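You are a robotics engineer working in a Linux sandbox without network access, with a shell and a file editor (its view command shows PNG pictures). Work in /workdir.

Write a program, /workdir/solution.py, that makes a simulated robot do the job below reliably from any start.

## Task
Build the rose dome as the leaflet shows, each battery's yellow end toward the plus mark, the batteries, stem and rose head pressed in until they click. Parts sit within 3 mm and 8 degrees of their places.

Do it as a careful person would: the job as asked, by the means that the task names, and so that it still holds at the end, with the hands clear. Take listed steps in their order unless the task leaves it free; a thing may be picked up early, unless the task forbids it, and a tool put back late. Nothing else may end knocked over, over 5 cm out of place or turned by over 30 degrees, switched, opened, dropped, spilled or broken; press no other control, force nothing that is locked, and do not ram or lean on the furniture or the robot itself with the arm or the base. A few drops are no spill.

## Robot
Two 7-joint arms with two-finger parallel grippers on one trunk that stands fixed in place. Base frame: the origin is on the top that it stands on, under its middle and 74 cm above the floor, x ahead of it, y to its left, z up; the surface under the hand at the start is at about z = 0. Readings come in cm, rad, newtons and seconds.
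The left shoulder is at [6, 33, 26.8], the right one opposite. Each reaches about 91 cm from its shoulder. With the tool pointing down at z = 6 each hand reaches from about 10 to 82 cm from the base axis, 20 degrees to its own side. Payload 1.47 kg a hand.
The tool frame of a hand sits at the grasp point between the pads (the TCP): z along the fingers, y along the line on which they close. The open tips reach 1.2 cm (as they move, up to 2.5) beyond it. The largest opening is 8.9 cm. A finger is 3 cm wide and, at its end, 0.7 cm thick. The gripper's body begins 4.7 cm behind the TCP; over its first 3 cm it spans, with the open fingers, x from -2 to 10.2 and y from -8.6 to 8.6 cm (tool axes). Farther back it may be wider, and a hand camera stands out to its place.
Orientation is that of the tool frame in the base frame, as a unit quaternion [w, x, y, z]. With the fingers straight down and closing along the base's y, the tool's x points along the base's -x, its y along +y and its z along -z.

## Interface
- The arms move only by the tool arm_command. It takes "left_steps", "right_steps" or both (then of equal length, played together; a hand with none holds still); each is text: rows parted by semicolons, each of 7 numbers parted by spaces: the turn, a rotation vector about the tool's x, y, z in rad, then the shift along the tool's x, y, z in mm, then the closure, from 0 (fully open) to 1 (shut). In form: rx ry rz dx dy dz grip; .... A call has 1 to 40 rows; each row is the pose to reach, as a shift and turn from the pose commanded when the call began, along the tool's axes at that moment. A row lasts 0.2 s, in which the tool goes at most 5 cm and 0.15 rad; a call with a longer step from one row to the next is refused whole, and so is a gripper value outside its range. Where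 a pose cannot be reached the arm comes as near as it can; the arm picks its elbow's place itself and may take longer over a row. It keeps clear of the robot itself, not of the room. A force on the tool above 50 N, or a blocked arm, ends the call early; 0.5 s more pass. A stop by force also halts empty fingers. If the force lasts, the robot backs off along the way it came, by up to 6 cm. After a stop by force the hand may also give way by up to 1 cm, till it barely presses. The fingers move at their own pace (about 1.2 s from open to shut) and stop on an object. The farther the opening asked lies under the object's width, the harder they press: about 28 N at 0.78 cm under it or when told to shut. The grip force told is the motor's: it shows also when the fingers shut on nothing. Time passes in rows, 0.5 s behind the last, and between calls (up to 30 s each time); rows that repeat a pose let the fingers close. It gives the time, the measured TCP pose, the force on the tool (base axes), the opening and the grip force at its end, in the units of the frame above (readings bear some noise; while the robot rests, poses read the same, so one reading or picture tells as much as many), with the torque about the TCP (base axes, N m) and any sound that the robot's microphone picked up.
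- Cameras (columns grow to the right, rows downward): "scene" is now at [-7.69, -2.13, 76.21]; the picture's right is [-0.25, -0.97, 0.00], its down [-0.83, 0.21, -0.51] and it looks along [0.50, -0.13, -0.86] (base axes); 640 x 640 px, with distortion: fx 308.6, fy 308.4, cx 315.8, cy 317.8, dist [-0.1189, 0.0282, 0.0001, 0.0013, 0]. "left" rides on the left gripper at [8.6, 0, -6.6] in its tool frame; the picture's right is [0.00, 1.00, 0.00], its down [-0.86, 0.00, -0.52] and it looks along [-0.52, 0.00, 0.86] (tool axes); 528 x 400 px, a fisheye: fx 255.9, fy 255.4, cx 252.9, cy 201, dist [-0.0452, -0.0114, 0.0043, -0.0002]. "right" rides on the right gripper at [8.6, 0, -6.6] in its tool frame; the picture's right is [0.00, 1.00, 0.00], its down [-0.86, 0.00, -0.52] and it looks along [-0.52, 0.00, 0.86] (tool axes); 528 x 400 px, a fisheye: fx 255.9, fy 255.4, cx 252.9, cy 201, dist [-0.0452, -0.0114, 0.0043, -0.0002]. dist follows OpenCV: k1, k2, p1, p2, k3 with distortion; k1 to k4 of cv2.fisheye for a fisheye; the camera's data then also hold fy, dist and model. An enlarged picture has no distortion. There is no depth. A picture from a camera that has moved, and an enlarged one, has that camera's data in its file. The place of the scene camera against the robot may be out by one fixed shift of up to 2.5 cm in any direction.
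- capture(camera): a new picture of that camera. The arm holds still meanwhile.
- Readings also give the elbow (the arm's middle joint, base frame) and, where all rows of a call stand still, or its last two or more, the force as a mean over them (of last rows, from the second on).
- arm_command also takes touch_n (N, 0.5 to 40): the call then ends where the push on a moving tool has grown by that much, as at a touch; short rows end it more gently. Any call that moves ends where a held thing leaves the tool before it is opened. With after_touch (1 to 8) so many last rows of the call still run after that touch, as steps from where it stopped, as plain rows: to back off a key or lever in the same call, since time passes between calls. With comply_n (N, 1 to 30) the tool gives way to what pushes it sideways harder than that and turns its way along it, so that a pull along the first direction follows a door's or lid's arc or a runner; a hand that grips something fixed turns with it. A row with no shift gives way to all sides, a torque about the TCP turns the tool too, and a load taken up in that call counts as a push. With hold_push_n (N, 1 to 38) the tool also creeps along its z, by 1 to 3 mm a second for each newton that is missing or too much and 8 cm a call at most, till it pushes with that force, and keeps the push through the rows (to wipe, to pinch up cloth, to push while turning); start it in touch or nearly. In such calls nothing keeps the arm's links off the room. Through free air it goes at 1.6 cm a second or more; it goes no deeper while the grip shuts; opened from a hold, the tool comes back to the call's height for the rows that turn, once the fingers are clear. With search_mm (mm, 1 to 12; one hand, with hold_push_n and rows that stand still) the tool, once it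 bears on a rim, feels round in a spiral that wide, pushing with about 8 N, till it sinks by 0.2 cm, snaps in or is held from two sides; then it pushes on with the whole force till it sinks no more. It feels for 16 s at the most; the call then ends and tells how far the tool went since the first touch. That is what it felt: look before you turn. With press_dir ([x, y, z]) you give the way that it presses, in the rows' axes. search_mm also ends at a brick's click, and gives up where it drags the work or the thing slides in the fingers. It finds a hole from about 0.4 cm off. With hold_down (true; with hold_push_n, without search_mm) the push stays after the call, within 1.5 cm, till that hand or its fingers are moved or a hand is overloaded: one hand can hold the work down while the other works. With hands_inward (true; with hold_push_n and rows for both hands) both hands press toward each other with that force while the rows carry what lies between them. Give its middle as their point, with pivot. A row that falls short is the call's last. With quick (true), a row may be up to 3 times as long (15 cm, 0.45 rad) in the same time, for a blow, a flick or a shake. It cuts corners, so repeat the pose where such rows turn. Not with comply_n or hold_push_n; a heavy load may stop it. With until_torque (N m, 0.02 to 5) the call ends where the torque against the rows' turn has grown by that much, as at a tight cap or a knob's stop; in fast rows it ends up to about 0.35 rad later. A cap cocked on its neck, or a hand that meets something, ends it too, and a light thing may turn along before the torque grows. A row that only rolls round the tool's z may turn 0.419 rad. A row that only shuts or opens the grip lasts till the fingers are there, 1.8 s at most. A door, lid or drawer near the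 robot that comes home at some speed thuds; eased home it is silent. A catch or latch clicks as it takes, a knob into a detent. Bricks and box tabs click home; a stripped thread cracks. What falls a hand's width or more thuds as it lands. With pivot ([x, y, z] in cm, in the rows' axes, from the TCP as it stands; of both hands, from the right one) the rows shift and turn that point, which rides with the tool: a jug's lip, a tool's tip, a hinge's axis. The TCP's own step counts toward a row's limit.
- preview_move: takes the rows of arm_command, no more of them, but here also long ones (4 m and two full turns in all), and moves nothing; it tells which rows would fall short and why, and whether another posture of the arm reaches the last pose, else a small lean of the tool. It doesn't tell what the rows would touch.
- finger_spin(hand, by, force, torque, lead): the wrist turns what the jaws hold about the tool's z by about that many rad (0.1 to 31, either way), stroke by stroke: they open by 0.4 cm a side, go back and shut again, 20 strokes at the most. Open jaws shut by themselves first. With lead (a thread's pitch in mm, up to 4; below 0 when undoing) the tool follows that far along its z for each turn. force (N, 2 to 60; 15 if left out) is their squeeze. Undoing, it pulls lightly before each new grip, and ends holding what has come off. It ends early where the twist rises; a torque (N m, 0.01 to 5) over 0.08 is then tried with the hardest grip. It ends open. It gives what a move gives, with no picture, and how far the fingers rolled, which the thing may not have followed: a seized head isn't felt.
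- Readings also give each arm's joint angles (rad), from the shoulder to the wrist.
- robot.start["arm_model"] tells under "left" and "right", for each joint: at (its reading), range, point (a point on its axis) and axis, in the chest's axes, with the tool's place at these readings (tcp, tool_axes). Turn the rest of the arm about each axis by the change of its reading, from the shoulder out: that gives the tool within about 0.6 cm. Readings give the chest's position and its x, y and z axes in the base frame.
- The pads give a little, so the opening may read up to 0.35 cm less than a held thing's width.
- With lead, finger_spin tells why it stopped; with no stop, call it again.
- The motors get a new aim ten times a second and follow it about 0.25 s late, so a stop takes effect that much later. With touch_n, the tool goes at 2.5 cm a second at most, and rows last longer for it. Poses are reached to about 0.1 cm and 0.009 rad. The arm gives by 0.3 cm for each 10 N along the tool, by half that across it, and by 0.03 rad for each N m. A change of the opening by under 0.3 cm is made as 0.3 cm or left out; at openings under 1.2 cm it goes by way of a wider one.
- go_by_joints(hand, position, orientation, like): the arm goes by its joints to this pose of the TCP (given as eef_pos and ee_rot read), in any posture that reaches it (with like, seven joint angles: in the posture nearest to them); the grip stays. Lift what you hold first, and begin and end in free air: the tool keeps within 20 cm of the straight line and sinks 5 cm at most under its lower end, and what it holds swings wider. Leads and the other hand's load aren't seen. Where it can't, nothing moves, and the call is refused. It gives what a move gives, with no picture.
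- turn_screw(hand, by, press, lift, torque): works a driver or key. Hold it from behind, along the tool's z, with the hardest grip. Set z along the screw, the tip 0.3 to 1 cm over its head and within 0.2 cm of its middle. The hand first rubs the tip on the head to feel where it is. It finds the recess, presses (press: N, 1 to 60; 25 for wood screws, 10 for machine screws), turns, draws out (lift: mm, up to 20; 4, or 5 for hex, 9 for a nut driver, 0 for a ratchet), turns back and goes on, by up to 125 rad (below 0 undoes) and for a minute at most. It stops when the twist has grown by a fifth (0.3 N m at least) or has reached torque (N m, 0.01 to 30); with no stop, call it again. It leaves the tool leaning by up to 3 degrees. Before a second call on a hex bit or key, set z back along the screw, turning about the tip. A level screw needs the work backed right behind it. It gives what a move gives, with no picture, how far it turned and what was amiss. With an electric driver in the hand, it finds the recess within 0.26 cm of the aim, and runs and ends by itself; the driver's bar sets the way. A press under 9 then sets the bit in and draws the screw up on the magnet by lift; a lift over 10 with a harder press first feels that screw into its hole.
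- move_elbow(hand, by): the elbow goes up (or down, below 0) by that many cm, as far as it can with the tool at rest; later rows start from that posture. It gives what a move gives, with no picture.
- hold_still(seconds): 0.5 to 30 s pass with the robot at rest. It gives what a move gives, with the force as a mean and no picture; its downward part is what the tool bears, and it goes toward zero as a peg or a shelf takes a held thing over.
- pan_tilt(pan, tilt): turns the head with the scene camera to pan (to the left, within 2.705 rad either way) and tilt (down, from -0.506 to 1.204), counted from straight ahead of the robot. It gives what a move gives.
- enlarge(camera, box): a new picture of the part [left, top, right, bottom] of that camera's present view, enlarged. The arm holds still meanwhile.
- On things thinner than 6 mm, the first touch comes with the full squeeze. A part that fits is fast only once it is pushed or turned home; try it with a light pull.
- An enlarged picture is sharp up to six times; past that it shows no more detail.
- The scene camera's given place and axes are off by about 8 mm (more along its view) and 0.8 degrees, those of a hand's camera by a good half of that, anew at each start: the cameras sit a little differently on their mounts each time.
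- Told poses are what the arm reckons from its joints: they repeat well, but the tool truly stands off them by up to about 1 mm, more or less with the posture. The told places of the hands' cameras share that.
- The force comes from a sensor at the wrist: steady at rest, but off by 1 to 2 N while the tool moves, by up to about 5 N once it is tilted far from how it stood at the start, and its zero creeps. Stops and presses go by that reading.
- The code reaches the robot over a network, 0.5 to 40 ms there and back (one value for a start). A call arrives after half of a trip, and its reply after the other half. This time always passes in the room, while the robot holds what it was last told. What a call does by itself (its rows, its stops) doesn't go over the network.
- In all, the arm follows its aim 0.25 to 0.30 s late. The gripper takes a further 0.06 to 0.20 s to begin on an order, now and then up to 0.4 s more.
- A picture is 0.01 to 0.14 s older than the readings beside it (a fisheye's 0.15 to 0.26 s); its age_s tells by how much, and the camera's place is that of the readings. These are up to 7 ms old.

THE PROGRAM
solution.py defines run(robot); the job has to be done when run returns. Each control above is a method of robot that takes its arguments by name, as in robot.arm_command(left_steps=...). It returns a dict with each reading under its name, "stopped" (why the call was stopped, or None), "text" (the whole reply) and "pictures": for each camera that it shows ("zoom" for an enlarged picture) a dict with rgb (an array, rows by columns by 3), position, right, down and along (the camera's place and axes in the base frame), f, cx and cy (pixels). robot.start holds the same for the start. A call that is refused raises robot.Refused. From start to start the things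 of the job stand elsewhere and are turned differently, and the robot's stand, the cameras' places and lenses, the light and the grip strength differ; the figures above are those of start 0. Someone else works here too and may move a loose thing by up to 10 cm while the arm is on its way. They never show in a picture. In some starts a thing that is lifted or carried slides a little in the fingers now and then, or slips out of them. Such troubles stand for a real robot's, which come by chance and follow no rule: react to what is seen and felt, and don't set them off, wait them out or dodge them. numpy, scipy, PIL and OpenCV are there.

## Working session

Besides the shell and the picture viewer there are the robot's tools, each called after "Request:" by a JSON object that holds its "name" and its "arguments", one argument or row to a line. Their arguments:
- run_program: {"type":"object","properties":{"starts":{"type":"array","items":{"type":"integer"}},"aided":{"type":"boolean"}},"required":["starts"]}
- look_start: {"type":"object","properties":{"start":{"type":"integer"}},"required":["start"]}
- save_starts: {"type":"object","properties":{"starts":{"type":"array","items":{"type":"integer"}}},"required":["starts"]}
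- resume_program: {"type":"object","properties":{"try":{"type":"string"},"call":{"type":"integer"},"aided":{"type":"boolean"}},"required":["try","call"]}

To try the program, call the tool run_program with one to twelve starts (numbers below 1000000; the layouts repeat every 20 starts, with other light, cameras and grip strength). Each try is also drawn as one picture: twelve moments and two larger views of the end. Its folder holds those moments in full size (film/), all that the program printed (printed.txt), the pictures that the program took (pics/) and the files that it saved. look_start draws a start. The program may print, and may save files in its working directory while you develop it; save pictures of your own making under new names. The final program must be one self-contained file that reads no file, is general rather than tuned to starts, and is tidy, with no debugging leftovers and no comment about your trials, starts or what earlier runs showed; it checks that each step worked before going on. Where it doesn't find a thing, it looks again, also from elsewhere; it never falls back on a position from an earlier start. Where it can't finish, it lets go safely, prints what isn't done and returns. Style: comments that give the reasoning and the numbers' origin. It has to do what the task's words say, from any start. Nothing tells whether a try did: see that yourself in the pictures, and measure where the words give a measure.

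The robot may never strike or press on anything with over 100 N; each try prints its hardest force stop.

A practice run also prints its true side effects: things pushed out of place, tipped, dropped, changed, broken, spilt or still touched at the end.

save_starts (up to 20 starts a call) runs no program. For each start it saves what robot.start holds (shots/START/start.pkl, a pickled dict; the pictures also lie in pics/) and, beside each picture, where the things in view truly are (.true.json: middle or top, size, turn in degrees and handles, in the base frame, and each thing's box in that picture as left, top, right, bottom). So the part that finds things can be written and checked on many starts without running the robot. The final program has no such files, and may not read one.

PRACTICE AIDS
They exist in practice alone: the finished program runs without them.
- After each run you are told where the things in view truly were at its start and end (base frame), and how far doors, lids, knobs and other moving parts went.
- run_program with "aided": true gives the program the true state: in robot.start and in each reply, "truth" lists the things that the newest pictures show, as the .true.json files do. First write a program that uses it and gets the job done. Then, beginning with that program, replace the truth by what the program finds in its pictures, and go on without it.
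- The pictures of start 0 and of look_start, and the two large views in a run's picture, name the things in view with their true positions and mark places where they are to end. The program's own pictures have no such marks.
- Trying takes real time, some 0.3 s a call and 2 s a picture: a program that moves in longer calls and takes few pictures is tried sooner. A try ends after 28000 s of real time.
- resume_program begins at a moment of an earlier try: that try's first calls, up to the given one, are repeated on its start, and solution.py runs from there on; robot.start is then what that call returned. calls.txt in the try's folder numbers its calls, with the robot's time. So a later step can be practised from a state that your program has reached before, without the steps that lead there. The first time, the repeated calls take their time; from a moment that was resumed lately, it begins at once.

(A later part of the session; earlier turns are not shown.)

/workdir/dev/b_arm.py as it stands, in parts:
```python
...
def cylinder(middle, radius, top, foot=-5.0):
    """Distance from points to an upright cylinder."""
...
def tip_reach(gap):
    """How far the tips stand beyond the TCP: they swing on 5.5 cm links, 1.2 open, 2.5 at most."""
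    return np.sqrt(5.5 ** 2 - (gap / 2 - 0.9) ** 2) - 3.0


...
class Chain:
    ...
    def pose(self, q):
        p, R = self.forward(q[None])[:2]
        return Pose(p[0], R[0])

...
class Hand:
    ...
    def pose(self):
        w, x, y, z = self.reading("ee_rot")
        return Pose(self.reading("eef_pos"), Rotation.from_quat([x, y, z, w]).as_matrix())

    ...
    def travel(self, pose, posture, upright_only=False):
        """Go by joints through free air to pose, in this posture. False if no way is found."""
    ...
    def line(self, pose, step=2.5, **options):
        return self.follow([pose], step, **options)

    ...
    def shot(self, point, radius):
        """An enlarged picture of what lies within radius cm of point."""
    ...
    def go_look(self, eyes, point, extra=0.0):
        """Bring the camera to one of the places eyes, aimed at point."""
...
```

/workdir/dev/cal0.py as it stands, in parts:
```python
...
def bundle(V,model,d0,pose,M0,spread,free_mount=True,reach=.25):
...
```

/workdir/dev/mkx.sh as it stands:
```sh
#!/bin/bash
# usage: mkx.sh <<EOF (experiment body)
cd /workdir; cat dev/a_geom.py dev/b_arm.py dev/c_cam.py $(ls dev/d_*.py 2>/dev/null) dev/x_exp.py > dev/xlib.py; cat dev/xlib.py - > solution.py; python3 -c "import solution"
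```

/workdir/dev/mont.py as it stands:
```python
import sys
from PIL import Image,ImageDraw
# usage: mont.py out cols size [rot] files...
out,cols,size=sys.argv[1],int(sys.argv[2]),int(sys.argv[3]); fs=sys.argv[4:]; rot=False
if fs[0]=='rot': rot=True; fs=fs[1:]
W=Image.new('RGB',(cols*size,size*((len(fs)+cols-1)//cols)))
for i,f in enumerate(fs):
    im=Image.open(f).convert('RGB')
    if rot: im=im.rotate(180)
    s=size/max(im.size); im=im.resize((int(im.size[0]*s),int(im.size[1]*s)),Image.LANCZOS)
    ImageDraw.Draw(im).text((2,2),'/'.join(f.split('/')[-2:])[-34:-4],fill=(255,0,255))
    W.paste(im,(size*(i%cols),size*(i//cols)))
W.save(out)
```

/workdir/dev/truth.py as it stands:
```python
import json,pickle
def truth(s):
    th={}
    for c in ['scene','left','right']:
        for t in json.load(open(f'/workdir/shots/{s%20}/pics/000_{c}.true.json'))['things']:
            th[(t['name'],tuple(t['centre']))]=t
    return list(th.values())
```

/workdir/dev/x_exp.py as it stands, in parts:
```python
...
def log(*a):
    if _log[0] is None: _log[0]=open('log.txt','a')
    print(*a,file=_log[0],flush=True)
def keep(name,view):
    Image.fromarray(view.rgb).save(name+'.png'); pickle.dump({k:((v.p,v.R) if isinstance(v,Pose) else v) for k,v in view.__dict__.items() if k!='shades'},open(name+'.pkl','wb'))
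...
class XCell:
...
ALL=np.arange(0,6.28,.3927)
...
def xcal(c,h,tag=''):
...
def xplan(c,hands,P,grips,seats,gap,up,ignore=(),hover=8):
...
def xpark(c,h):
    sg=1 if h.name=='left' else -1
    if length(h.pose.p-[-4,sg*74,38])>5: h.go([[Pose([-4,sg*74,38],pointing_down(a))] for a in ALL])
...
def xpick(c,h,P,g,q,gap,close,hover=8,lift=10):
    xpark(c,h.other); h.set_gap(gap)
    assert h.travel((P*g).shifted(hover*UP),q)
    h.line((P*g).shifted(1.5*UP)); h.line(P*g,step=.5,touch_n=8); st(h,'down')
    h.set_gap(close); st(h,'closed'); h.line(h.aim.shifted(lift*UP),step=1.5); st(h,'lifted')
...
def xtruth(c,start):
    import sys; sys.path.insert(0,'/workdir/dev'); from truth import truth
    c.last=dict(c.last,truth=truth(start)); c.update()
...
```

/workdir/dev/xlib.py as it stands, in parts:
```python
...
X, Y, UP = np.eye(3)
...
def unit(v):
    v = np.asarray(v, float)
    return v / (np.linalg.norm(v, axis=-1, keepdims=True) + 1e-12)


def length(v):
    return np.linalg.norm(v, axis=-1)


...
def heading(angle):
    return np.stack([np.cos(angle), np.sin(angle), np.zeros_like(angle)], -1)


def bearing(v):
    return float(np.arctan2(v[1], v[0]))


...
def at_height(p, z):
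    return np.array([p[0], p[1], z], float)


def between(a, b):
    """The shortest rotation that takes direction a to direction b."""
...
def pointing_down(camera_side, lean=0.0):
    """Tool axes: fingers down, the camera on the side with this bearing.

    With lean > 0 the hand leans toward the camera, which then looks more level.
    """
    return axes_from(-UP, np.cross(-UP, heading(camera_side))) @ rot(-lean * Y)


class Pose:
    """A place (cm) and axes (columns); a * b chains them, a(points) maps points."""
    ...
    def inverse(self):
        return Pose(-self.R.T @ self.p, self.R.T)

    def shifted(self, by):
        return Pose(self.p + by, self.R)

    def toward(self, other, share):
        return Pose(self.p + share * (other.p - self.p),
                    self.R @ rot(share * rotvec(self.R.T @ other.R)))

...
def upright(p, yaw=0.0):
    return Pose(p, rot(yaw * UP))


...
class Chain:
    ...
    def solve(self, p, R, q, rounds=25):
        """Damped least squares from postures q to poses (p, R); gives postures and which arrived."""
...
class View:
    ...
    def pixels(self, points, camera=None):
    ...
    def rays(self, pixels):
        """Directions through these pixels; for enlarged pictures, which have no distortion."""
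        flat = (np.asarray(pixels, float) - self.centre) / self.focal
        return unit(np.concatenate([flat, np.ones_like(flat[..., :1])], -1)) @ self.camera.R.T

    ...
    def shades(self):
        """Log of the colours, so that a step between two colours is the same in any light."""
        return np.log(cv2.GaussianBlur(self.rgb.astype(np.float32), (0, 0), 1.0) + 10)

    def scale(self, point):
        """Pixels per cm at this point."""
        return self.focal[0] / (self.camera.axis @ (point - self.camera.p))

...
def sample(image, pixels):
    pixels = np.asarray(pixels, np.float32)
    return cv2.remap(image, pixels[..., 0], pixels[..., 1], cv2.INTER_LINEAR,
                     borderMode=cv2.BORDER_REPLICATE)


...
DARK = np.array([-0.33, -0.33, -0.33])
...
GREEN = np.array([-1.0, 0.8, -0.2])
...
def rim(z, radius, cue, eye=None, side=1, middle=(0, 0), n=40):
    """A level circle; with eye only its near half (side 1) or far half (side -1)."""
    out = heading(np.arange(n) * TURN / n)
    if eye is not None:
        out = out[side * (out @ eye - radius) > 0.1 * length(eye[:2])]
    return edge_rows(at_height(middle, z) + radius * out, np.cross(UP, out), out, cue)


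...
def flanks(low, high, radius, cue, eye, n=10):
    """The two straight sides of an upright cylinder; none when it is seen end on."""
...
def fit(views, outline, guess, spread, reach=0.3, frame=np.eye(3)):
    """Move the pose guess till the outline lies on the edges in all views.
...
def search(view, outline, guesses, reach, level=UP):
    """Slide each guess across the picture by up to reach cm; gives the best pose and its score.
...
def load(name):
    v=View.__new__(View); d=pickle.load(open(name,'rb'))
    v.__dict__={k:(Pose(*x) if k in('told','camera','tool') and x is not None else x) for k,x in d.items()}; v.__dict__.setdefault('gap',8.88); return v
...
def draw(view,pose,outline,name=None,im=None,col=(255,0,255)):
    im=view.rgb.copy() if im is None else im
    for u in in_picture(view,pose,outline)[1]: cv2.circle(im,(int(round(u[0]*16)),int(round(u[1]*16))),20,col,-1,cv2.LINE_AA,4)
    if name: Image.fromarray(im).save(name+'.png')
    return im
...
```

View /tmp/m.png

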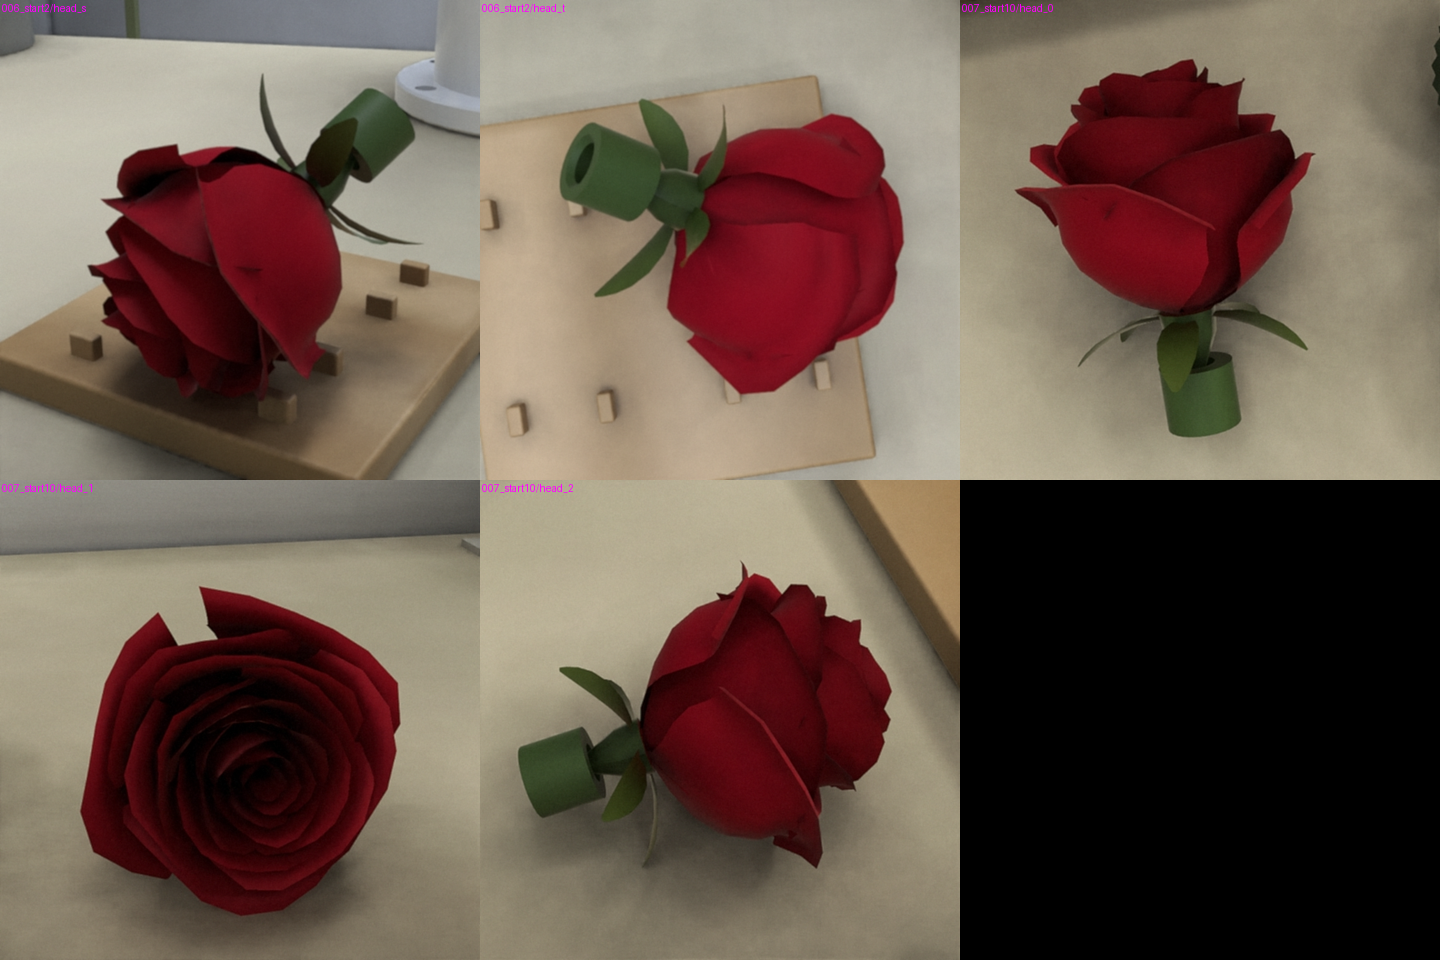

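```bash
cd /workdir; cat dev/cal0.py dev/dims.py | head -60; python3 - <<'E'
import sys; sys.path.insert(0,'dev')
from truth import truth
print([(s,t['tilt'],t['centre'][2]) for s in range(20) for t in truth(s) if 'head' in t['name']])
print([(s,t['name'].split()[-1],t['tilt'],t['foot_top_z'][0]) for s in range(20) for t in truth(s) if 'head' not in t['name'] and (t['tilt']>0 or (t['foot_top_z'][0]>0.05 and 'stem' not in t['name']))])
E
grep -h MOUNT runs/00[67]*/log.txt
```

```text
import sys; sys.path.insert(0,'dev')
from xlib import *
V=[load(f'runs/006_start2/cal{k}.pkl') for k in range(10)]
def bundle(V,model,d0,pose,M0,spread,free_mount=True,reach=.25):
    nd=len(d0); x=np.zeros(12+nd)
    def un(x): return Pose(pose.p+x[:3],rot(x[3:6])@pose.R), M0*Pose(x[6:9],rot(x[9:12])), d0+x[12:]
    for rc in np.array([1,.8,.6,.4,.3,.2,.2,.2])*reach:
        P,M,d=un(x); F=[]
        for v in V:
            v.camera=v.told*M; eye=P.inverse()(v.camera.p); rows=model(d)(eye); vis=v.shows(P(rows[:,:3]))
            # rows as linear function of the dims
            D=np.stack([ (lambda r:(r[:,:3]-rows[:,:3])/1e-5 if r.shape==rows.shape else 0*rows[:,:3])(model(d+1e-5*e)(eye)) for e in np.eye(nd)],-1)[vis]
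            F.append((find_edges(v,P,model(d),rc),D,d))
        def misses(x):
            P,M,d=un(x)
            return np.concatenate([((v.pixels(P(f[0]+D@(d-dd)),v.told*M)-f[1])*f[2]).sum(1)/v.scale(pose.p) for v,(f,D,dd) in zip(V,F)])
        x=solve_edges(misses,np.concatenate([f[0][3] for f in F]),np.r_[spread,[.5]*3 if free_mount else [1e-6]*3,[.02]*3 if free_mount else [1e-6]*3,[.5]*nd],max(rc/3,.02),x)
    m=misses(x); P,M,d=un(x)
    for v in V: v.camera=v.told*M
    print('med miss',np.median(np.abs(m)).round(4),'pose',P.p,np.degrees(P.yaw).round(1),np.degrees(P.tilt).round(1),'dims',d)
    return P,M,d
if __name__=='__main__':
    def model(d):
        zp,dx,dr,pz,pr,hr,ro,zo,hy,hw,hz=d
        def o(eye):
            return np.vstack([rim(zp,dr,YELLOW,middle=(dx,0)),rim(zp,dr,GREEN,middle=(-dx,0)),rim(pz,pr,DARK,eye,-1),flanks(zp+.5,pz,pr,DARK,eye),rim(pz,hr,DARK),rim(0,ro,ANY,eye,1)[:0]]+[stroke((-1.4,s*hy+t*hw,hz),(1.4,s*hy+t*hw,hz),t*Y,DARK) for s in(1,-1) for t in (1,-1) if (eye[1]-s*hy)*t<0])
        return o
    P,M,d=bundle(V,model,np.array([2.4,3.4,1.08,6.4,.7,.5,7.4,1.6,2.9,.65,2.7]),upright([21.75,-1.45,0],np.radians(-93)),Pose([-.18,-.37,.3],rot([-.009,.012,-.03])),[1,1,1e-4,1e-4,1e-4,.1])
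    print(M.p,rotvec(M.R)); pickle.dump((M.p,M.R),open('/tmp/MR.pkl','wb'))
    for k in (0,3,6,9): draw(V[k],P,model(d),f'/tmp/c{k}')
import sys,glob; sys.path.insert(0,'dev')
from xlib import *
from cal0 import bundle
from truth import truth
T={t['name'].split()[-1]:t for t in truth(10)[::-1]}
def go(n,model,d0,key=None,pose=None,spread=(1,1,1e-4,1e-4,1e-4,1e-4),show=None):
    fs=sorted(glob.glob(f'runs/007_start10/{n}_?.pkl')); V=[load(f) for f in fs]; t=T[key or n]
    P=pose or upright(at_height(t['centre'],t['foot_top_z'][0]),np.radians(t['yaw']))
    M=V[0].told.inverse()*V[0].camera
    if n in('trio','pair','bow'): P=search(V[0],model(np.array(d0)),[P],1)[0]
    print(n,len(V),t['centre'],t['yaw'],end=' '); P,M,d=bundle(V,model,np.array(d0),P,M,spread,False)
    for k,v in enumerate(V): draw(v,P,model(d),f'/tmp/d_{n}{k}')
def tube(cue,hole=DARK):
    def m(d):
        h,r,ri=d
        return lambda eye: np.vstack([rim(h,ri,hole),rim(h,r,cue,eye,-1),rim(h,r,BRIGHT,eye,1),flanks(0,h,r,cue,eye),rim(0,r,cue,eye,1)])
    return m
go('pair',tube(GREEN),[1.8,.65,.35]); go('trio',tube(GREEN),[1.8,.65,.35]); go('star',tube(GREEN),[1.2,.65,.35])
go('bow',tube(RED,ANY),[1.8,1.5,1.2])
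go('ring',lambda d:lambda eye:np.vstack([rim(d[0],d[1],BRIGHT),rim(d[0],d[2],DARK)]+[rim(d[5],d[4],YELLOW,middle=d[3]*heading(k*TURN/8),n=8) for k in range(8)]),[1,2.3,1.3,1.8,.2,1.05],spread=(1,1,1e-4,1e-4,1e-4,.3))
go('cover',lambda d:lambda eye:np.vstack([rim(d[0],d[1],-YELLOW),rim(d[0],d[2],DARK),rim(d[3],d[4],GREEN,eye,-1),rim(0,d[5],GREEN,eye,1),rim(d[3],d[1],DARK,eye,1)]),[4,1.2,.75,2.7,5.05,5.25])
go('stem',lambda d:lambda eye:np.vstack([flanks(3.2,7.5,d[0],GREEN,eye),rim(d[1],d[0]-.05,GREEN,eye,-1),rim(d[2],d[3],GREEN,eye,-1),rim(d[4],d[3],GREEN,eye,1),flanks(d[4],d[2],d[3],GREEN,eye,4)]),[.28,7.7,2.1,.65,1.6])
go('knob',lambda d:lambda eye:np.vstack([rim(d[0],d[1]-.1,YELLOW,eye,-1),flanks(d[2],d[0],d[1],YELLOW,eye),rim(d[2],d[3],YELLOW,eye,-1),rim(d[4],d[3],YELLOW,eye,1)]),[20.8,1.0,18.3,1.5,18.0],'dome')
[(0, 78, 2.0), (1, 77, 2.0), (2, 123, 3.6), (3, 84, 2.2), (4, 77, 2.0), (5, 80, 3.2), (6, 77, 2.0), (7, 77, 2.0), (8, 77, 2.0), (9, 73, 2.5), (10, 77, 2.0), (11, 88, 2.3), (12, 77, 2.0), (13, 77, 2.0), (14, 111, 2.7), (15, 77, 2.0), (16, 86, 3.3), (17, 77, 2.0), (18, 136, 2.7), (19, 77, 2.0)]
[(0, 'star', 0, 1.0), (1, 'trio', 5, -0.2), (2, 'pair', 0, 1.0), (5, 'trio', 0, 1.0), (6, 'trio', 2, -0.1), (7, 'pair', 0, 1.0), (7, 'trio', 0, 0.8), (8, 'trio', 0, 1.0), (9, 'trio', 0, 1.0), (11, 'pair', 0, 1.0), (12, 'pair', 0, 1.0), (13, 'trio', 0, 1.0), (16, 'trio', 0, 1.0), (18, 'pair', 0, 1.0), (19, 'pair', 0, 1.0)]
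MOUNT right [0.758 0.376 0.521] [ 0.002 -0.004  0.004] base [37.143 13.477 -0.036] -106.63 true [37.1, 13.6, 3.2] -106.0
MOUNT left [-0.214  0.515  0.193] [ 0.007  0.003 -0.002] base [37.    13.557 -0.011] -106.34 true [37.1, 13.6, 3.2] -106.0
```

```bash
cd /workdir; cat > dev/rose0.py <<'E'
import sys,glob; sys.path.insert(0,'dev')
from xlib import *
from cal0 import bundle
def meet(views,pixels):
    A=np.zeros((3,3));b=np.zeros(3)
    for v,u in zip(views,pixels):
        d=v.rays(u); Q=np.eye(3)-np.outer(d,d); A+=Q; b+=Q@v.camera.p
    return np.linalg.solve(A,b)
def red(v):
    s=v.shades; m=(s[...,0]-np.maximum(s[...,1],s[...,2])>.55).astype(np.uint8)
    n,lab,st,cen=cv2.connectedComponentsWithStats(m); k=1+st[1:,4].argmax()
    hull=cv2.convexHull(np.argwhere(lab==k)[:,::-1].astype(np.int32)); M=cv2.moments(hull)
    return np.array([M['m10'],M['m01']])/M['m00'],M['m00']
def model(d):
    h,r,ri=d
    return lambda eye: np.vstack([flanks(0,h,r,GREEN,eye),rim(0,r,GREEN,eye,1 if eye[2]>0 else -1,n=24)]+([rim(0,ri,DARK,n=16)] if eye[2]<-2 else []))
def rose(V):
    c=[red(v) for v in V]; C=meet(V,[a for a,_ in c])
    print('C',C,[np.sqrt(a/np.pi).round(2)/v.scale(C) for (_,a),v in zip(c,V)],[ (v.pixels(C)-u)/v.scale(C) for (u,_),v in zip(c,V)])
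    k=np.arange(1500)+.5; D=heading(k*2.39996)*np.sqrt(1-(1-2*k/1500)**2)[:,None]+UP*(1-2*k/1500)[:,None]
    sc=0
    for v in V:
        g=cv2.GaussianBlur(np.clip(v.shades[...,1]-v.shades[...,0],0,.25),(0,0),.35*v.scale(C)); P=C-3.6*D
        u=v.pixels(P); hid=(length(u-v.pixels(C))<2.2*v.scale(C))&(D@v.camera.axis<0)
        sc=sc+np.where(hid,.08,sample(g,u[:,None])[:,0])
    d=D[sc.argmax()]; print('dir',d,sc.max())
    return Pose(C-4.2*d,between(UP,d)),C
if __name__=='__main__':
    V=[load(f'runs/007_start10/head_{k}.pkl') for k in range(3)]
    P,C=rose(V); V=V[::2]; M=V[0].told.inverse()*V[0].camera
    P,M,d=bundle(V,model,np.array([1.2,.65,.35]),P,M,(1,1,1,.2,.2,.2),False,reach=.4)
    print(P.axis,P.inverse()(C))
    for k,v in enumerate(V): draw(v,P,model(d),f'/tmp/r{k}')
    V=[load(f'runs/006_start2/head_{k}.pkl') for k in 'st']; M=Pose(*pickle.load(open('/tmp/MR.pkl','rb'))) if glob.glob('/tmp/MR.pkl') else Pose()
    P,C=rose(V); M=V[0].told.inverse()*V[0].camera
    P,M,d=bundle(V,model,np.array([1.2,.65,.35]),P,M,(1,1,1,.2,.2,.2),False,reach=.4)
    print(P.axis,P.inverse()(C))
    for k,v in enumerate(V): draw(v,P,model(d),f'/tmp/r{k+2}')
E
python3 dev/rose0.py; python3 dev/mont.py /tmp/m.png 4 400 rot /tmp/r[0-3].png
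```

```text
C [56.345 45.249  2.304] [np.float64(2.1802885863899593), np.float64(2.527248153427918), np.float64(2.223809549373374)] [array([-0.065, -0.084]), array([-0.04 , -0.019]), array([-0.073,  0.042])]
dir [-0.992  0.063  0.105] 0.41621387
med miss 0.0023 pose [60.407 44.986  1.51 ] 0.7 78.1 dims [1.201 0.634 0.35 ]
[-0.977  0.048  0.207] [-0.061  0.066  4.147]
C [32.226 27.289  3.283] [np.float64(2.1595320622503373), np.float64(2.218537382036311)] [array([0.332, 0.011]), array([0.214, 0.255])]
dir [ 0.573 -0.567 -0.591] 0.29470128
med miss 0.0091 pose [29.684 29.573  5.456] 4.0 118.2 dims [1.2   0.623 0.619]
[ 0.654 -0.591 -0.472] [ 0.218 -0.211  4.039]
```

View /tmp/m.png

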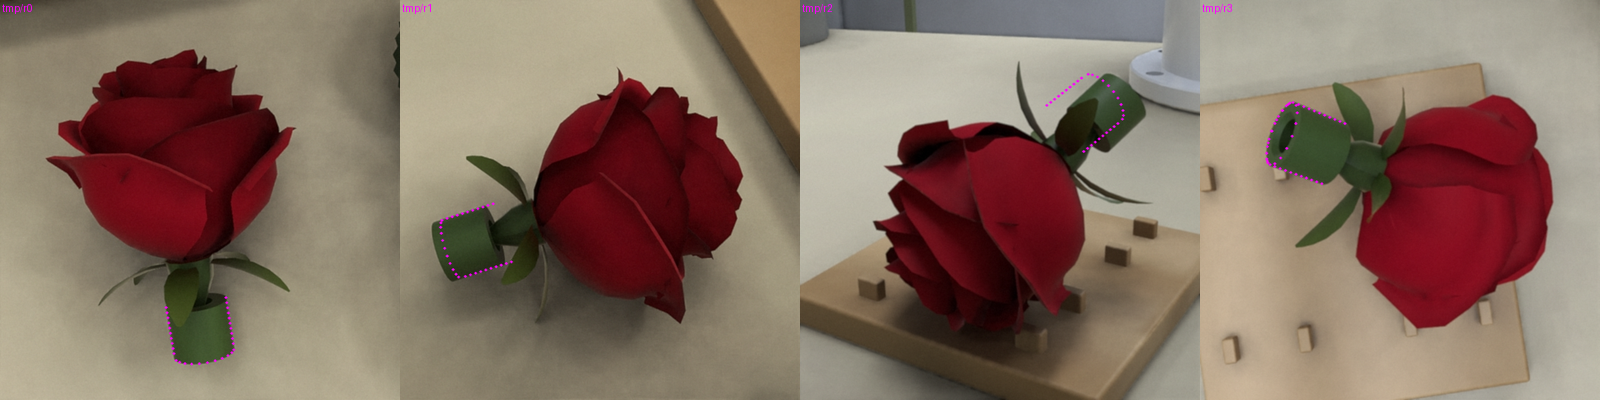

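```bash
cd /workdir; dev/mkx.sh <<'E'
def run(robot):
    c=XCell(robot); L,R=c.hands; full=dict(c.obs)
    c.obs={k:c.obs[k] for k in('table','wall','mast','neck','bar','post')}
    for h in c.hands: h.line(Pose(at_height(h.aim.p,38),h.aim.R),step=4)
    c.obs['slab']=lambda p:np.where(np.hypot(p[...,0]-6,np.abs(p[...,1])-33)<15,50,p[...,2]-27)
    def top(h,x,y,name):
        ok=h.go_look([np.array([x,y,55.])],np.array([x,y,0.])); log(name,ok,h.q,c.last['clock'])
        keep(name,h.shot(np.array([x,y,0.]),31))
    xpark(c,R)
    top(L,52,36,'w0'); top(L,26,44,'w1'); top(L,22,8,'w2')
    xpark(c,L)
    top(R,46,-2,'w3'); top(R,44,-36,'w4'); top(R,24,-48,'w5'); top(R,16,-14,'w6')
    if abs(c.T['base']['centre'][0]-23.3)<.1:
        c.obs=full; xcal(c,R); xpark(c,R); xcal(c,L)
        pickle.dump([(h.mount.p,h.mount.R) for h in c.hands],open('mounts.pkl','wb'))
E
```

```text
(no output)
```

Request:
{"name": "run_program", "arguments": {
  "starts": [12],
  "aided": true
}}

```text
start 12: the program ran to its end; ended at 82 s after 53 calls; force stops 0; side effects: none; picture: runs/020_start12/film.png
truly, at the start (base frame, cm): marble dome base middle [23.3, -11.5, 3.2], turned -33.0 degrees; moss cover middle [28.0, -29.6, 2.0], turned 85.0 degrees; light ring middle [52.2, 5.1, 0.6], turned 32.0 degrees; large leaf pair middle [43.2, 26.8, 1.9], turned -110.0 degrees; small leaf trio middle [39.5, 9.9, 0.9], turned -174.0 degrees; sepal star middle [40.8, -6.4, 0.6], turned -170.0 degrees; clear dome middle [43.8, -21.6, 10.4], turned 104.0 degrees; satin bow middle [18.9, -43.7, 1.4], turned 53.0 degrees; battery middle [17.5, 4.8, 0.7], turned 174.0 degrees; battery middle [36.1, 4.0, 0.7], turned -179.0 degrees; rose stem middle [50.1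, 38.5, 5.1], turned -79.0 degrees; silk rose head middle [28.9, 28.4, 2.0], turned 141.0 degrees; peg board middle [47.8, 29.4, 1.4], turned -79.0 degrees; battery rest middle [28.3, 9.5, 0.6], turned -90.0 degrees; leaflet middle [67.5, -9.4, 13.3], turned -92.0 degrees
truly, at the end (base frame, cm): marble dome base middle [23.3, -11.5, 3.2], turned -33.0 degrees; moss cover middle [28.0, -29.6, 2.0], turned 85.0 degrees; light ring middle [52.2, 5.1, 0.6], turned 32.0 degrees; large leaf pair middle [43.2, 26.8, 1.9], turned -110.0 degrees; small leaf trio middle [39.5, 9.9, 0.9], turned -174.0 degrees; sepal star middle [40.8, -6.4, 0.6], turned -170.0 degrees; clear dome middle [43.8, -21.6, 10.4], turned 104.0 degrees; satin bow middle [18.9, -43.7, 1.4], turned 53.0 degrees; battery middle [17.5, 4.8, 0.7], turned 174.0 degrees; battery middle [36.1, 4.0, 0.7], turned -179.0 degrees; rose stem middle [50.1, 38.5, 5.1], turned -79.0 degrees; silk rose head middle [28.9, 28.4, 2.0], turned 141.0 degrees; battery rest middle [28.3, 9.5, 0.6], turned -90.0 degrees; leaflet middle [67.5, -9.4, 13.3], turned -92.0 degrees
```

```bash
cd /workdir; d=$(ls -d runs/* | tail -1); echo $d; cut -c1-200 $d/log.txt | grep -v '^go'; cp solution.py /tmp/survey.py
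```

```text
runs/020_start12
w0 True [-0.374 -0.129  0.003  1.553  0.302  1.66  -1.379] 9.7
w1 True [-0.764 -0.422 -0.099  1.751  0.178  2.03  -2.354] 12.0
w2 True [ 0.574 -0.386 -0.01   1.747  0.279  1.909 -1.977] 14.7
w3 True [ 0.394 -0.072  0.016  1.508  0.276  1.583 -1.14 ] 27.3
w4 True [-0.11  -0.686 -0.007  2.047  0.033  1.482 -0.115] 29.6
w5 True [-0.482 -1.035 -0.253  2.122 -0.04   1.792 -0.656] 32.0
w6 True [ 0.386 -0.843 -0.014  2.044  0.316  1.972 -1.6  ] 34.9
  view 0 [ 23.341 -11.309   0.107] 0.9
NO WAY right [ 20.49  -20.251  15.452] [inf]
NO WAY right [ 23.202 -20.69   15.452] [inf]
refused right it found no way there; nothing moved [ 22.24 -11.42  24.89] [ 18.03  -19.03   15.452] [ 0.496 -1.026  0.349  2.759  0.351  1.166  1.709] [ 0.305 -1.784  1.013  3.012  0.774  1.595  0.785
  view 1 [ 23.32  -11.267  -0.034] 0.92
  view 2 [ 23.344 -11.397  -0.045] 0.87
  view 3 [ 23.415 -11.517  -0.036] 0.82
  view 4 [ 23.556 -11.478  -0.175] 0.85
  view 5 [ 23.474 -11.157  -0.039] 0.81
MOUNT right [-0.242 -0.126 -0.066] [-0.002  0.007 -0.005] base [ 23.419 -11.294  -0.017] -33.09 true [23.3, -11.5, 3.2] -33.0
  view 0 [ 23.441 -11.501  -0.346] 0.88
  view 1 [ 23.266 -11.53   -0.439] 0.9
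  view 2 [ 23.46  -11.217  -0.187] 0.84
  view 3 [ 23.33  -11.242  -0.267] 0.88
  view 4 [ 23.123 -11.357  -0.453] 0.9
NO WAY left [ 31.654 -15.816  15.293] [inf]
NO WAY left [ 32.556 -13.154  15.293] [inf]
  view 5 [ 23.169 -11.316  -0.441] 0.82
MOUNT left [ 0.055  0.082 -0.388] [ 0.001  0.002 -0.012] base [ 23.314 -11.408  -0.001] -33.28 true [23.3, -11.5, 3.2] -33.0
```

```bash
cd /workdir; ls runs | tail -4; ls runs/020_start12 | head -40 | tr '\n' ' '; ls /tmp/survey.py /tmp/body.py; cp /tmp/survey.py dev/survey_prog.py
```

```text
017_start12
018_start12
019_start12
020_start12
calleft0.pkl calleft0.png calleft1.pkl calleft1.png calleft2.pkl calleft2.png calleft3.pkl calleft3.png calleft4.pkl calleft4.png calleft5.pkl calleft5.png calls.txt calright0.pkl calright0.png calright1.pkl calright1.png calright2.pkl calright2.png calright3.pkl calright3.png calright4.pkl calright4.png calright5.pkl calright5.png film film.png log.txt mounts.pkl pics printed.txt solution.py w0.pkl w0.png w1.pkl w1.png w2.pkl w2.png w3.pkl w3.png /tmp/body.py
/tmp/survey.py
```

```bash
cd /workdir; python3 - <<'E'
s=open('/workdir/dev/rose0.py').read()
body=s[s.index('def meet('):s.index("if __name__")].replace('print(','log(').replace('def model(d)','def smodel(d)')
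open('/workdir/dev/x_exp.py','a').write('\n'+body+'''
SOCK=smodel([1.2,.635,.35])
def xmounts(c,f):
    for h,m in zip(c.hands,pickle.load(open(f,'rb'))): h.mount=Pose(*m)
''')
E
dev/mkx.sh <<'E'
def run(robot):
    c=XCell(robot); xtruth(c,12); xmounts(c,'/workdir/runs/020_start12/mounts.pkl'); B=upright([23.314,-11.408,0],np.radians(-33.28)); L,R=c.hands
    for h in c.hands: h.closure=1-h.gap/8.88
    for n in('battery0','battery1','cover','ring','stem','pair','trio','star'): c.obs.pop(n)
    c.obs['base']=cylinder(B.p,7.4,5); c.obs['stem']=cylinder(B.p,4.6,10.2); c.obs['star']=cylinder(B.p,1.8,12.5)
    C=np.array(c.T['head']['centre']); V=[]
    for k,off in enumerate(([0,0,22],[10,-8,19],[-2,-12,19])):
        assert L.go_look([C+off],C); V.append(L.shot(C,5)); keep(f'r{k}',V[-1])
    P,C=rose(V); log(P.p,P.axis)
    P,s=fit(V,SOCK,P,[.3,.3,.3,.1,.1,.1]); log('fit',P.p,P.axis,np.degrees(P.tilt),s,P.inverse()(C))
    for k,v in enumerate(V): draw(v,P,SOCK,f'r{k}')
    P=Pose(C-4.2*unit(C-P.p),between(UP,C-P.p))
    a=np.radians(55); Rg=pointing_down(bearing(P.R.T@UP),a); g=Pose(4.3*UP+Rg[:,2]*(1.3-tip_reach(4.4)),Rg)
    seats=[B*upright([0,0,11.6],y) for y in ALL]
    h,g,seat,q1,q2=xplan(c,[L],P,[g],seats,7,3,ignore=['head'])
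    xpick(c,h,P,g,q1,7,0); c.obs.pop('head'); keep('held',h.shot(h.pose([2,0,3]),5))
    h.load=np.array([[0,0,1,3.]])
    T=seat*g; assert h.travel(T.shifted(3*UP),q2); st(h,'there')
    v=h.shot(B.p+13.5*UP,3.5); keep('own',v)
    guess=h.pose*g.inverse(); p,s=search(v,SOCK,[guess],1.2,v.camera.axis); p,s=fit([v],SOCK,p,[.5,.5,.5,.1,.1,.1]); log('own',guess.p,p.p,p.axis,s); draw(v,p,SOCK,'own')
    side=h.pose.R[:,1]; E=[B.p+14*UP+sg*side*d+UP*z+h.pose.axis*[1,1,0]*f for sg in(1,-1) for d,z in((22,6),(26,12),(20,14)) for f in (0,8)]
    log(R.go_look(E,B.p+14*UP)); w=R.shot(B.p+14.5*UP,4.5); keep('oth',w); log(w.camera.p)
    p2,s=search(w,SOCK,[p],1.2,w.camera.axis); p2,s=fit([w],SOCK,p2,[.5,.5,.5,.1,.1,.1]); log('oth',p2.p,p2.axis,s); draw(w,p2,SOCK,'oth')
    p3,s=fit([v,w],SOCK,p.toward(p2,.5),[.5,.5,.5,.1,.1,.1],.4); log('both',p3.p,p3.axis,s)
    pickle.dump((p3.p,p3.R,seat.p,seat.R),open('state.pkl','wb'))
E
```

```text
(no output)
```

Request:
{"name": "resume_program", "arguments": {
  "try": "019_start12",
  "call": 182,
  "aided": true
}}

```text
start 12: the program crashed; ended at 246 s after 7 calls; force stops 0; side effects: none; picture: runs/021_start12/film.png
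truly, at the start (base frame, cm): marble dome base middle [23.3, -11.5, 3.2], turned -33.0 degrees; moss cover middle [28.0, -29.6, 2.0], turned 85.0 degrees; light ring middle [52.2, 5.1, 0.6], turned 32.0 degrees; large leaf pair middle [43.2, 26.8, 1.9], turned -110.0 degrees; small leaf trio middle [39.5, 9.9, 0.9], turned -174.0 degrees; sepal star middle [40.8, -6.4, 0.6], turned -170.0 degrees; clear dome middle [43.8, -21.6, 10.4], turned 104.0 degrees; satin bow middle [18.9, -43.7, 1.4], turned 53.0 degrees; battery middle [17.5, 4.8, 0.7], turned 174.0 degrees; battery middle [36.1, 4.0, 0.7], turned -179.0 degrees; rose stem middle [50.1, 38.5, 5.1], turned -79.0 degrees; silk rose head middle [28.9, 28.4, 2.0], turned 141.0 degrees; peg board middle [47.8, 29.4, 1.4], turned -79.0 degrees; battery rest middle [28.3, 9.5, 0.6], turned -90.0 degrees; leaflet middle [67.5, -9.4, 13.3], turned -92.0 degrees
truly, at the end (base frame, cm): marble dome base middle [23.3, -11.5, 3.2], turned -33.0 degrees; moss cover middle [23.3, -11.5, 4.4], turned 102.0 degrees; light ring middle [23.3, -11.5, 5.8], turned -33.0 degrees; large leaf pair middle [23.3, -11.6, 7.8], turned 143.0 degrees; small leaf trio middle [22.8, -11.8, 9.5], turned -157.0 degrees; sepal star middle [23.3, -11.4, 11.0], turned 111.0 degrees; clear dome middle [43.8, -21.6, 10.4], turned 104.0 degrees; satin bow middle [18.9, -43.7, 1.4], turned 53.0 degrees; rose stem middle [23.3, -11.5, 8.7], turned -169.0 degrees; silk rose head middle [28.9, 28.4, 2.0], turned 141.0 degrees; battery rest middle [28.3, 9.5, 0.6], turned -90.0 degrees; peg board middle [47.8, 29.4, 1.4], turned -79.0 degrees
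Traceback (most recent call last):
  File "solution.py", line 973, in run
    h,g,seat,q1,q2=xplan(c,[L],P,[g],seats,7,3,ignore=['head'])
                   ~~~~~^^^^^^^^^^^^^^^^^^^^^^^^^^^^^^^^^^^^^^^
  File "solution.py", line 888, in xplan
    log('plan',best[0],best[1].name); assert np.isfinite(best[0])
                                             ~~~~~~~~~~~^^^^^^^^^
AssertionError
```

```bash
cd /workdir; d=$(ls -d runs/* | tail -1); echo $d; cut -c1-260 $d/log.txt; tail -1 $d/calls.txt; python3 dev/mont.py /tmp/m.png 3 440 rot $(ls -tr $d/*.png | grep -v film)
```

```text
runs/021_start12
C [28.341 27.568  2.184] [np.float64(2.1660103336860566), np.float64(2.24694757240077), np.float64(2.3081368594895797)] [array([ 0.006, -0.048]), array([0.043, 0.008]), array([-0.047,  0.019])]
dir [0.013 0.034 0.999] 0.24
[28.285 27.425 -2.013] [0.013 0.034 0.999]
fit [28.405 27.466 -1.958] [0.028 0.019 0.999] 1.9458832942578375 0.21747550320470593 [-0.18   0.022  4.14 ]
plan inf left
189 246.1 s enlarge
```

View /tmp/m.png

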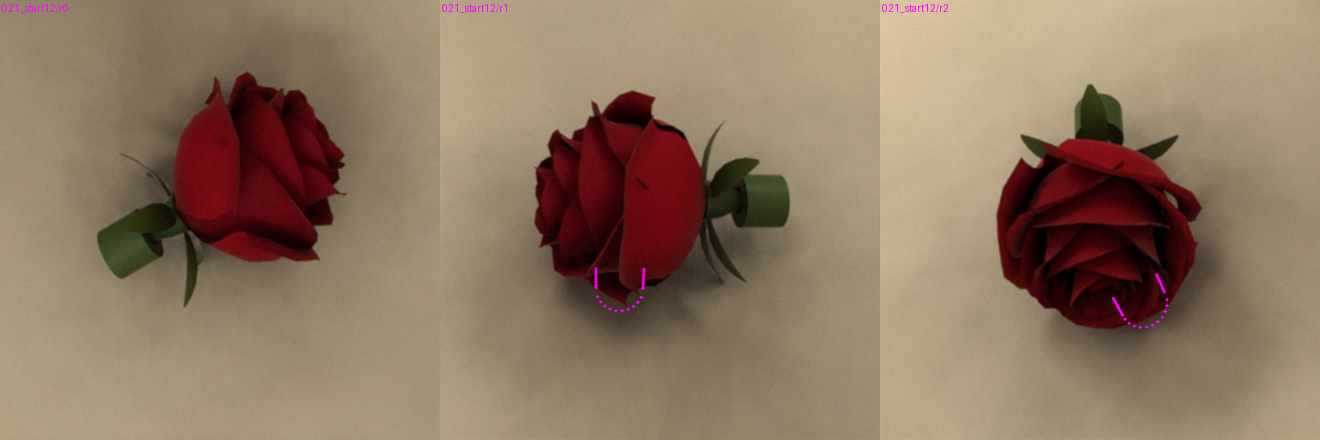

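```bash
cd /workdir; sed -i 's/g=cv2.GaussianBlur(np.clip(v.shades\[...,1\]-v.shades\[...,0\],0,.25)/g=v.shades[...,1]-v.shades[...,0]; g=cv2.GaussianBlur(np.clip(g-np.median(g),0,.3)/' dev/x_exp.py; python3 - <<'E'
t=open('/workdir/solution.py').read(); open('/tmp/body.py','w').write(t[t.index('def run(robot)'):])
E
dev/mkx.sh < /tmp/body.py
```

```text
(no output)
```

Request:
{"name": "resume_program", "arguments": {
  "try": "019_start12",
  "call": 182,
  "aided": true
}}

```text
start 12: the program ran to its end; ended at 268 s after 19 calls; force stops 0; side effects: rd rose is still touched; picture: runs/022_start12/film.png
truly, at the start (base frame, cm): marble dome base middle [23.3, -11.5, 3.2], turned -33.0 degrees; moss cover middle [28.0, -29.6, 2.0], turned 85.0 degrees; light ring middle [52.2, 5.1, 0.6], turned 32.0 degrees; large leaf pair middle [43.2, 26.8, 1.9], turned -110.0 degrees; small leaf trio middle [39.5, 9.9, 0.9], turned -174.0 degrees; sepal star middle [40.8, -6.4, 0.6], turned -170.0 degrees; clear dome middle [43.8, -21.6, 10.4], turned 104.0 degrees; satin bow middle [18.9, -43.7, 1.4], turned 53.0 degrees; battery middle [17.5, 4.8, 0.7], turned 174.0 degrees; battery middle [36.1, 4.0, 0.7], turned -179.0 degrees; rose stem middle [50.1, 38.5, 5.1], turned -79.0 degrees; silk rose head middle [28.9, 28.4, 2.0], turned 141.0 degrees; peg board middle [47.8, 29.4, 1.4], turned -79.0 degrees; battery rest middle [28.3, 9.5, 0.6], turned -90.0 degrees; leaflet middle [67.5, -9.4, 13.3], turned -92.0 degrees
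truly, at the end (base frame, cm): marble dome base middle [23.3, -11.5, 3.2], turned -33.0 degrees; moss cover middle [23.3, -11.5, 4.4], turned 102.0 degrees; light ring middle [23.3, -11.5, 5.8], turned -33.0 degrees; large leaf pair middle [23.3, -11.6, 7.8], turned 143.0 degrees; small leaf trio middle [22.8, -11.8, 9.5], turned -157.0 degrees; sepal star middle [23.3, -11.4, 11.0], turned 111.0 degrees; clear dome middle [43.8, -21.6, 10.4], turned 104.0 degrees; satin bow middle [18.9, -43.7, 1.4], turned 53.0 degrees; rose stem middle [23.3, -11.5, 8.7], turned -169.0 degrees; silk rose head middle [23.3, -11.4, 17.9], turned 35.0 degrees; battery rest middle [28.3, 9.5, 0.6], turned -90.0 degrees; leaflet middle [67.5, -9.4, 13.3], turned -92.0 degrees
```

```bash
cd /workdir; d=$(ls -d runs/* | tail -1); echo $d; cut -c1-260 $d/log.txt; tail -1 $d/calls.txt; python3 dev/mont.py /tmp/m.png 3 440 rot $(ls -tr $d/*.png | grep -v film)
```

```text
runs/022_start12
C [28.371 27.589  2.198] [np.float64(2.164108101960889), np.float64(2.245482207116085), np.float64(2.301867008107609)] [array([ 0.004, -0.078]), array([0.061, 0.021]), array([-0.086,  0.028])]
dir [-0.55  -0.832  0.073] 0.4899339
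[30.682 31.083  1.892] [-0.55  -0.832  0.073]
fit [30.524 31.099  1.512] [-0.514 -0.856  0.059] 86.64296067975786 0.5268817204301075 [0.211 0.392 4.15 ]
plan 3.3401773725967505 left
refused left it found no way there; nothing moved [24.87 20.01 17.74] [28.084 27.122 11.156] [ 0.003 -1.019  0.726  2.806  0.398  1.26  -0.394] [-0.368 -1.614  1.337  2.972  1.019  1.349  0.841]
down p [28.16 27.17  3.18] gap 6.95 ff 0.1 F [ 0.  -0.1 -0.3] M [0.04, -0.02, 0.01] stop  {}
closed p [28.14 27.18  3.17] gap 5.02 ff 27.5 F [-0.1  0.2  0.3] M [-0.01, -0.02, 0.0] stop  {}
lifted p [28.1  27.14 13.16] gap 5.02 ff 27.3 F [-0.2  0.  -0.4] M [0.03, -0.04, 0.0] stop  {}
there p [ 24.16 -11.65  19.52] gap 5.02 ff 26.9 F [ 0.  -0.4 -0.3] M [0.05, 0.04, -0.05] stop  {}
own [ 23.333 -11.359  14.625] [ 22.888 -11.207  14.552] [-0.016 -0.023  1.   ] 0.833803159735536
False
[  4.323 -77.12   44.472]
oth [ 22.888 -11.207  14.552] [-0.016 -0.023  1.   ] 0.0
both [ 22.856 -11.194  14.548] [-0.016 -0.026  1.   ] 0.8947037452010699
200 267.9 s enlarge
```

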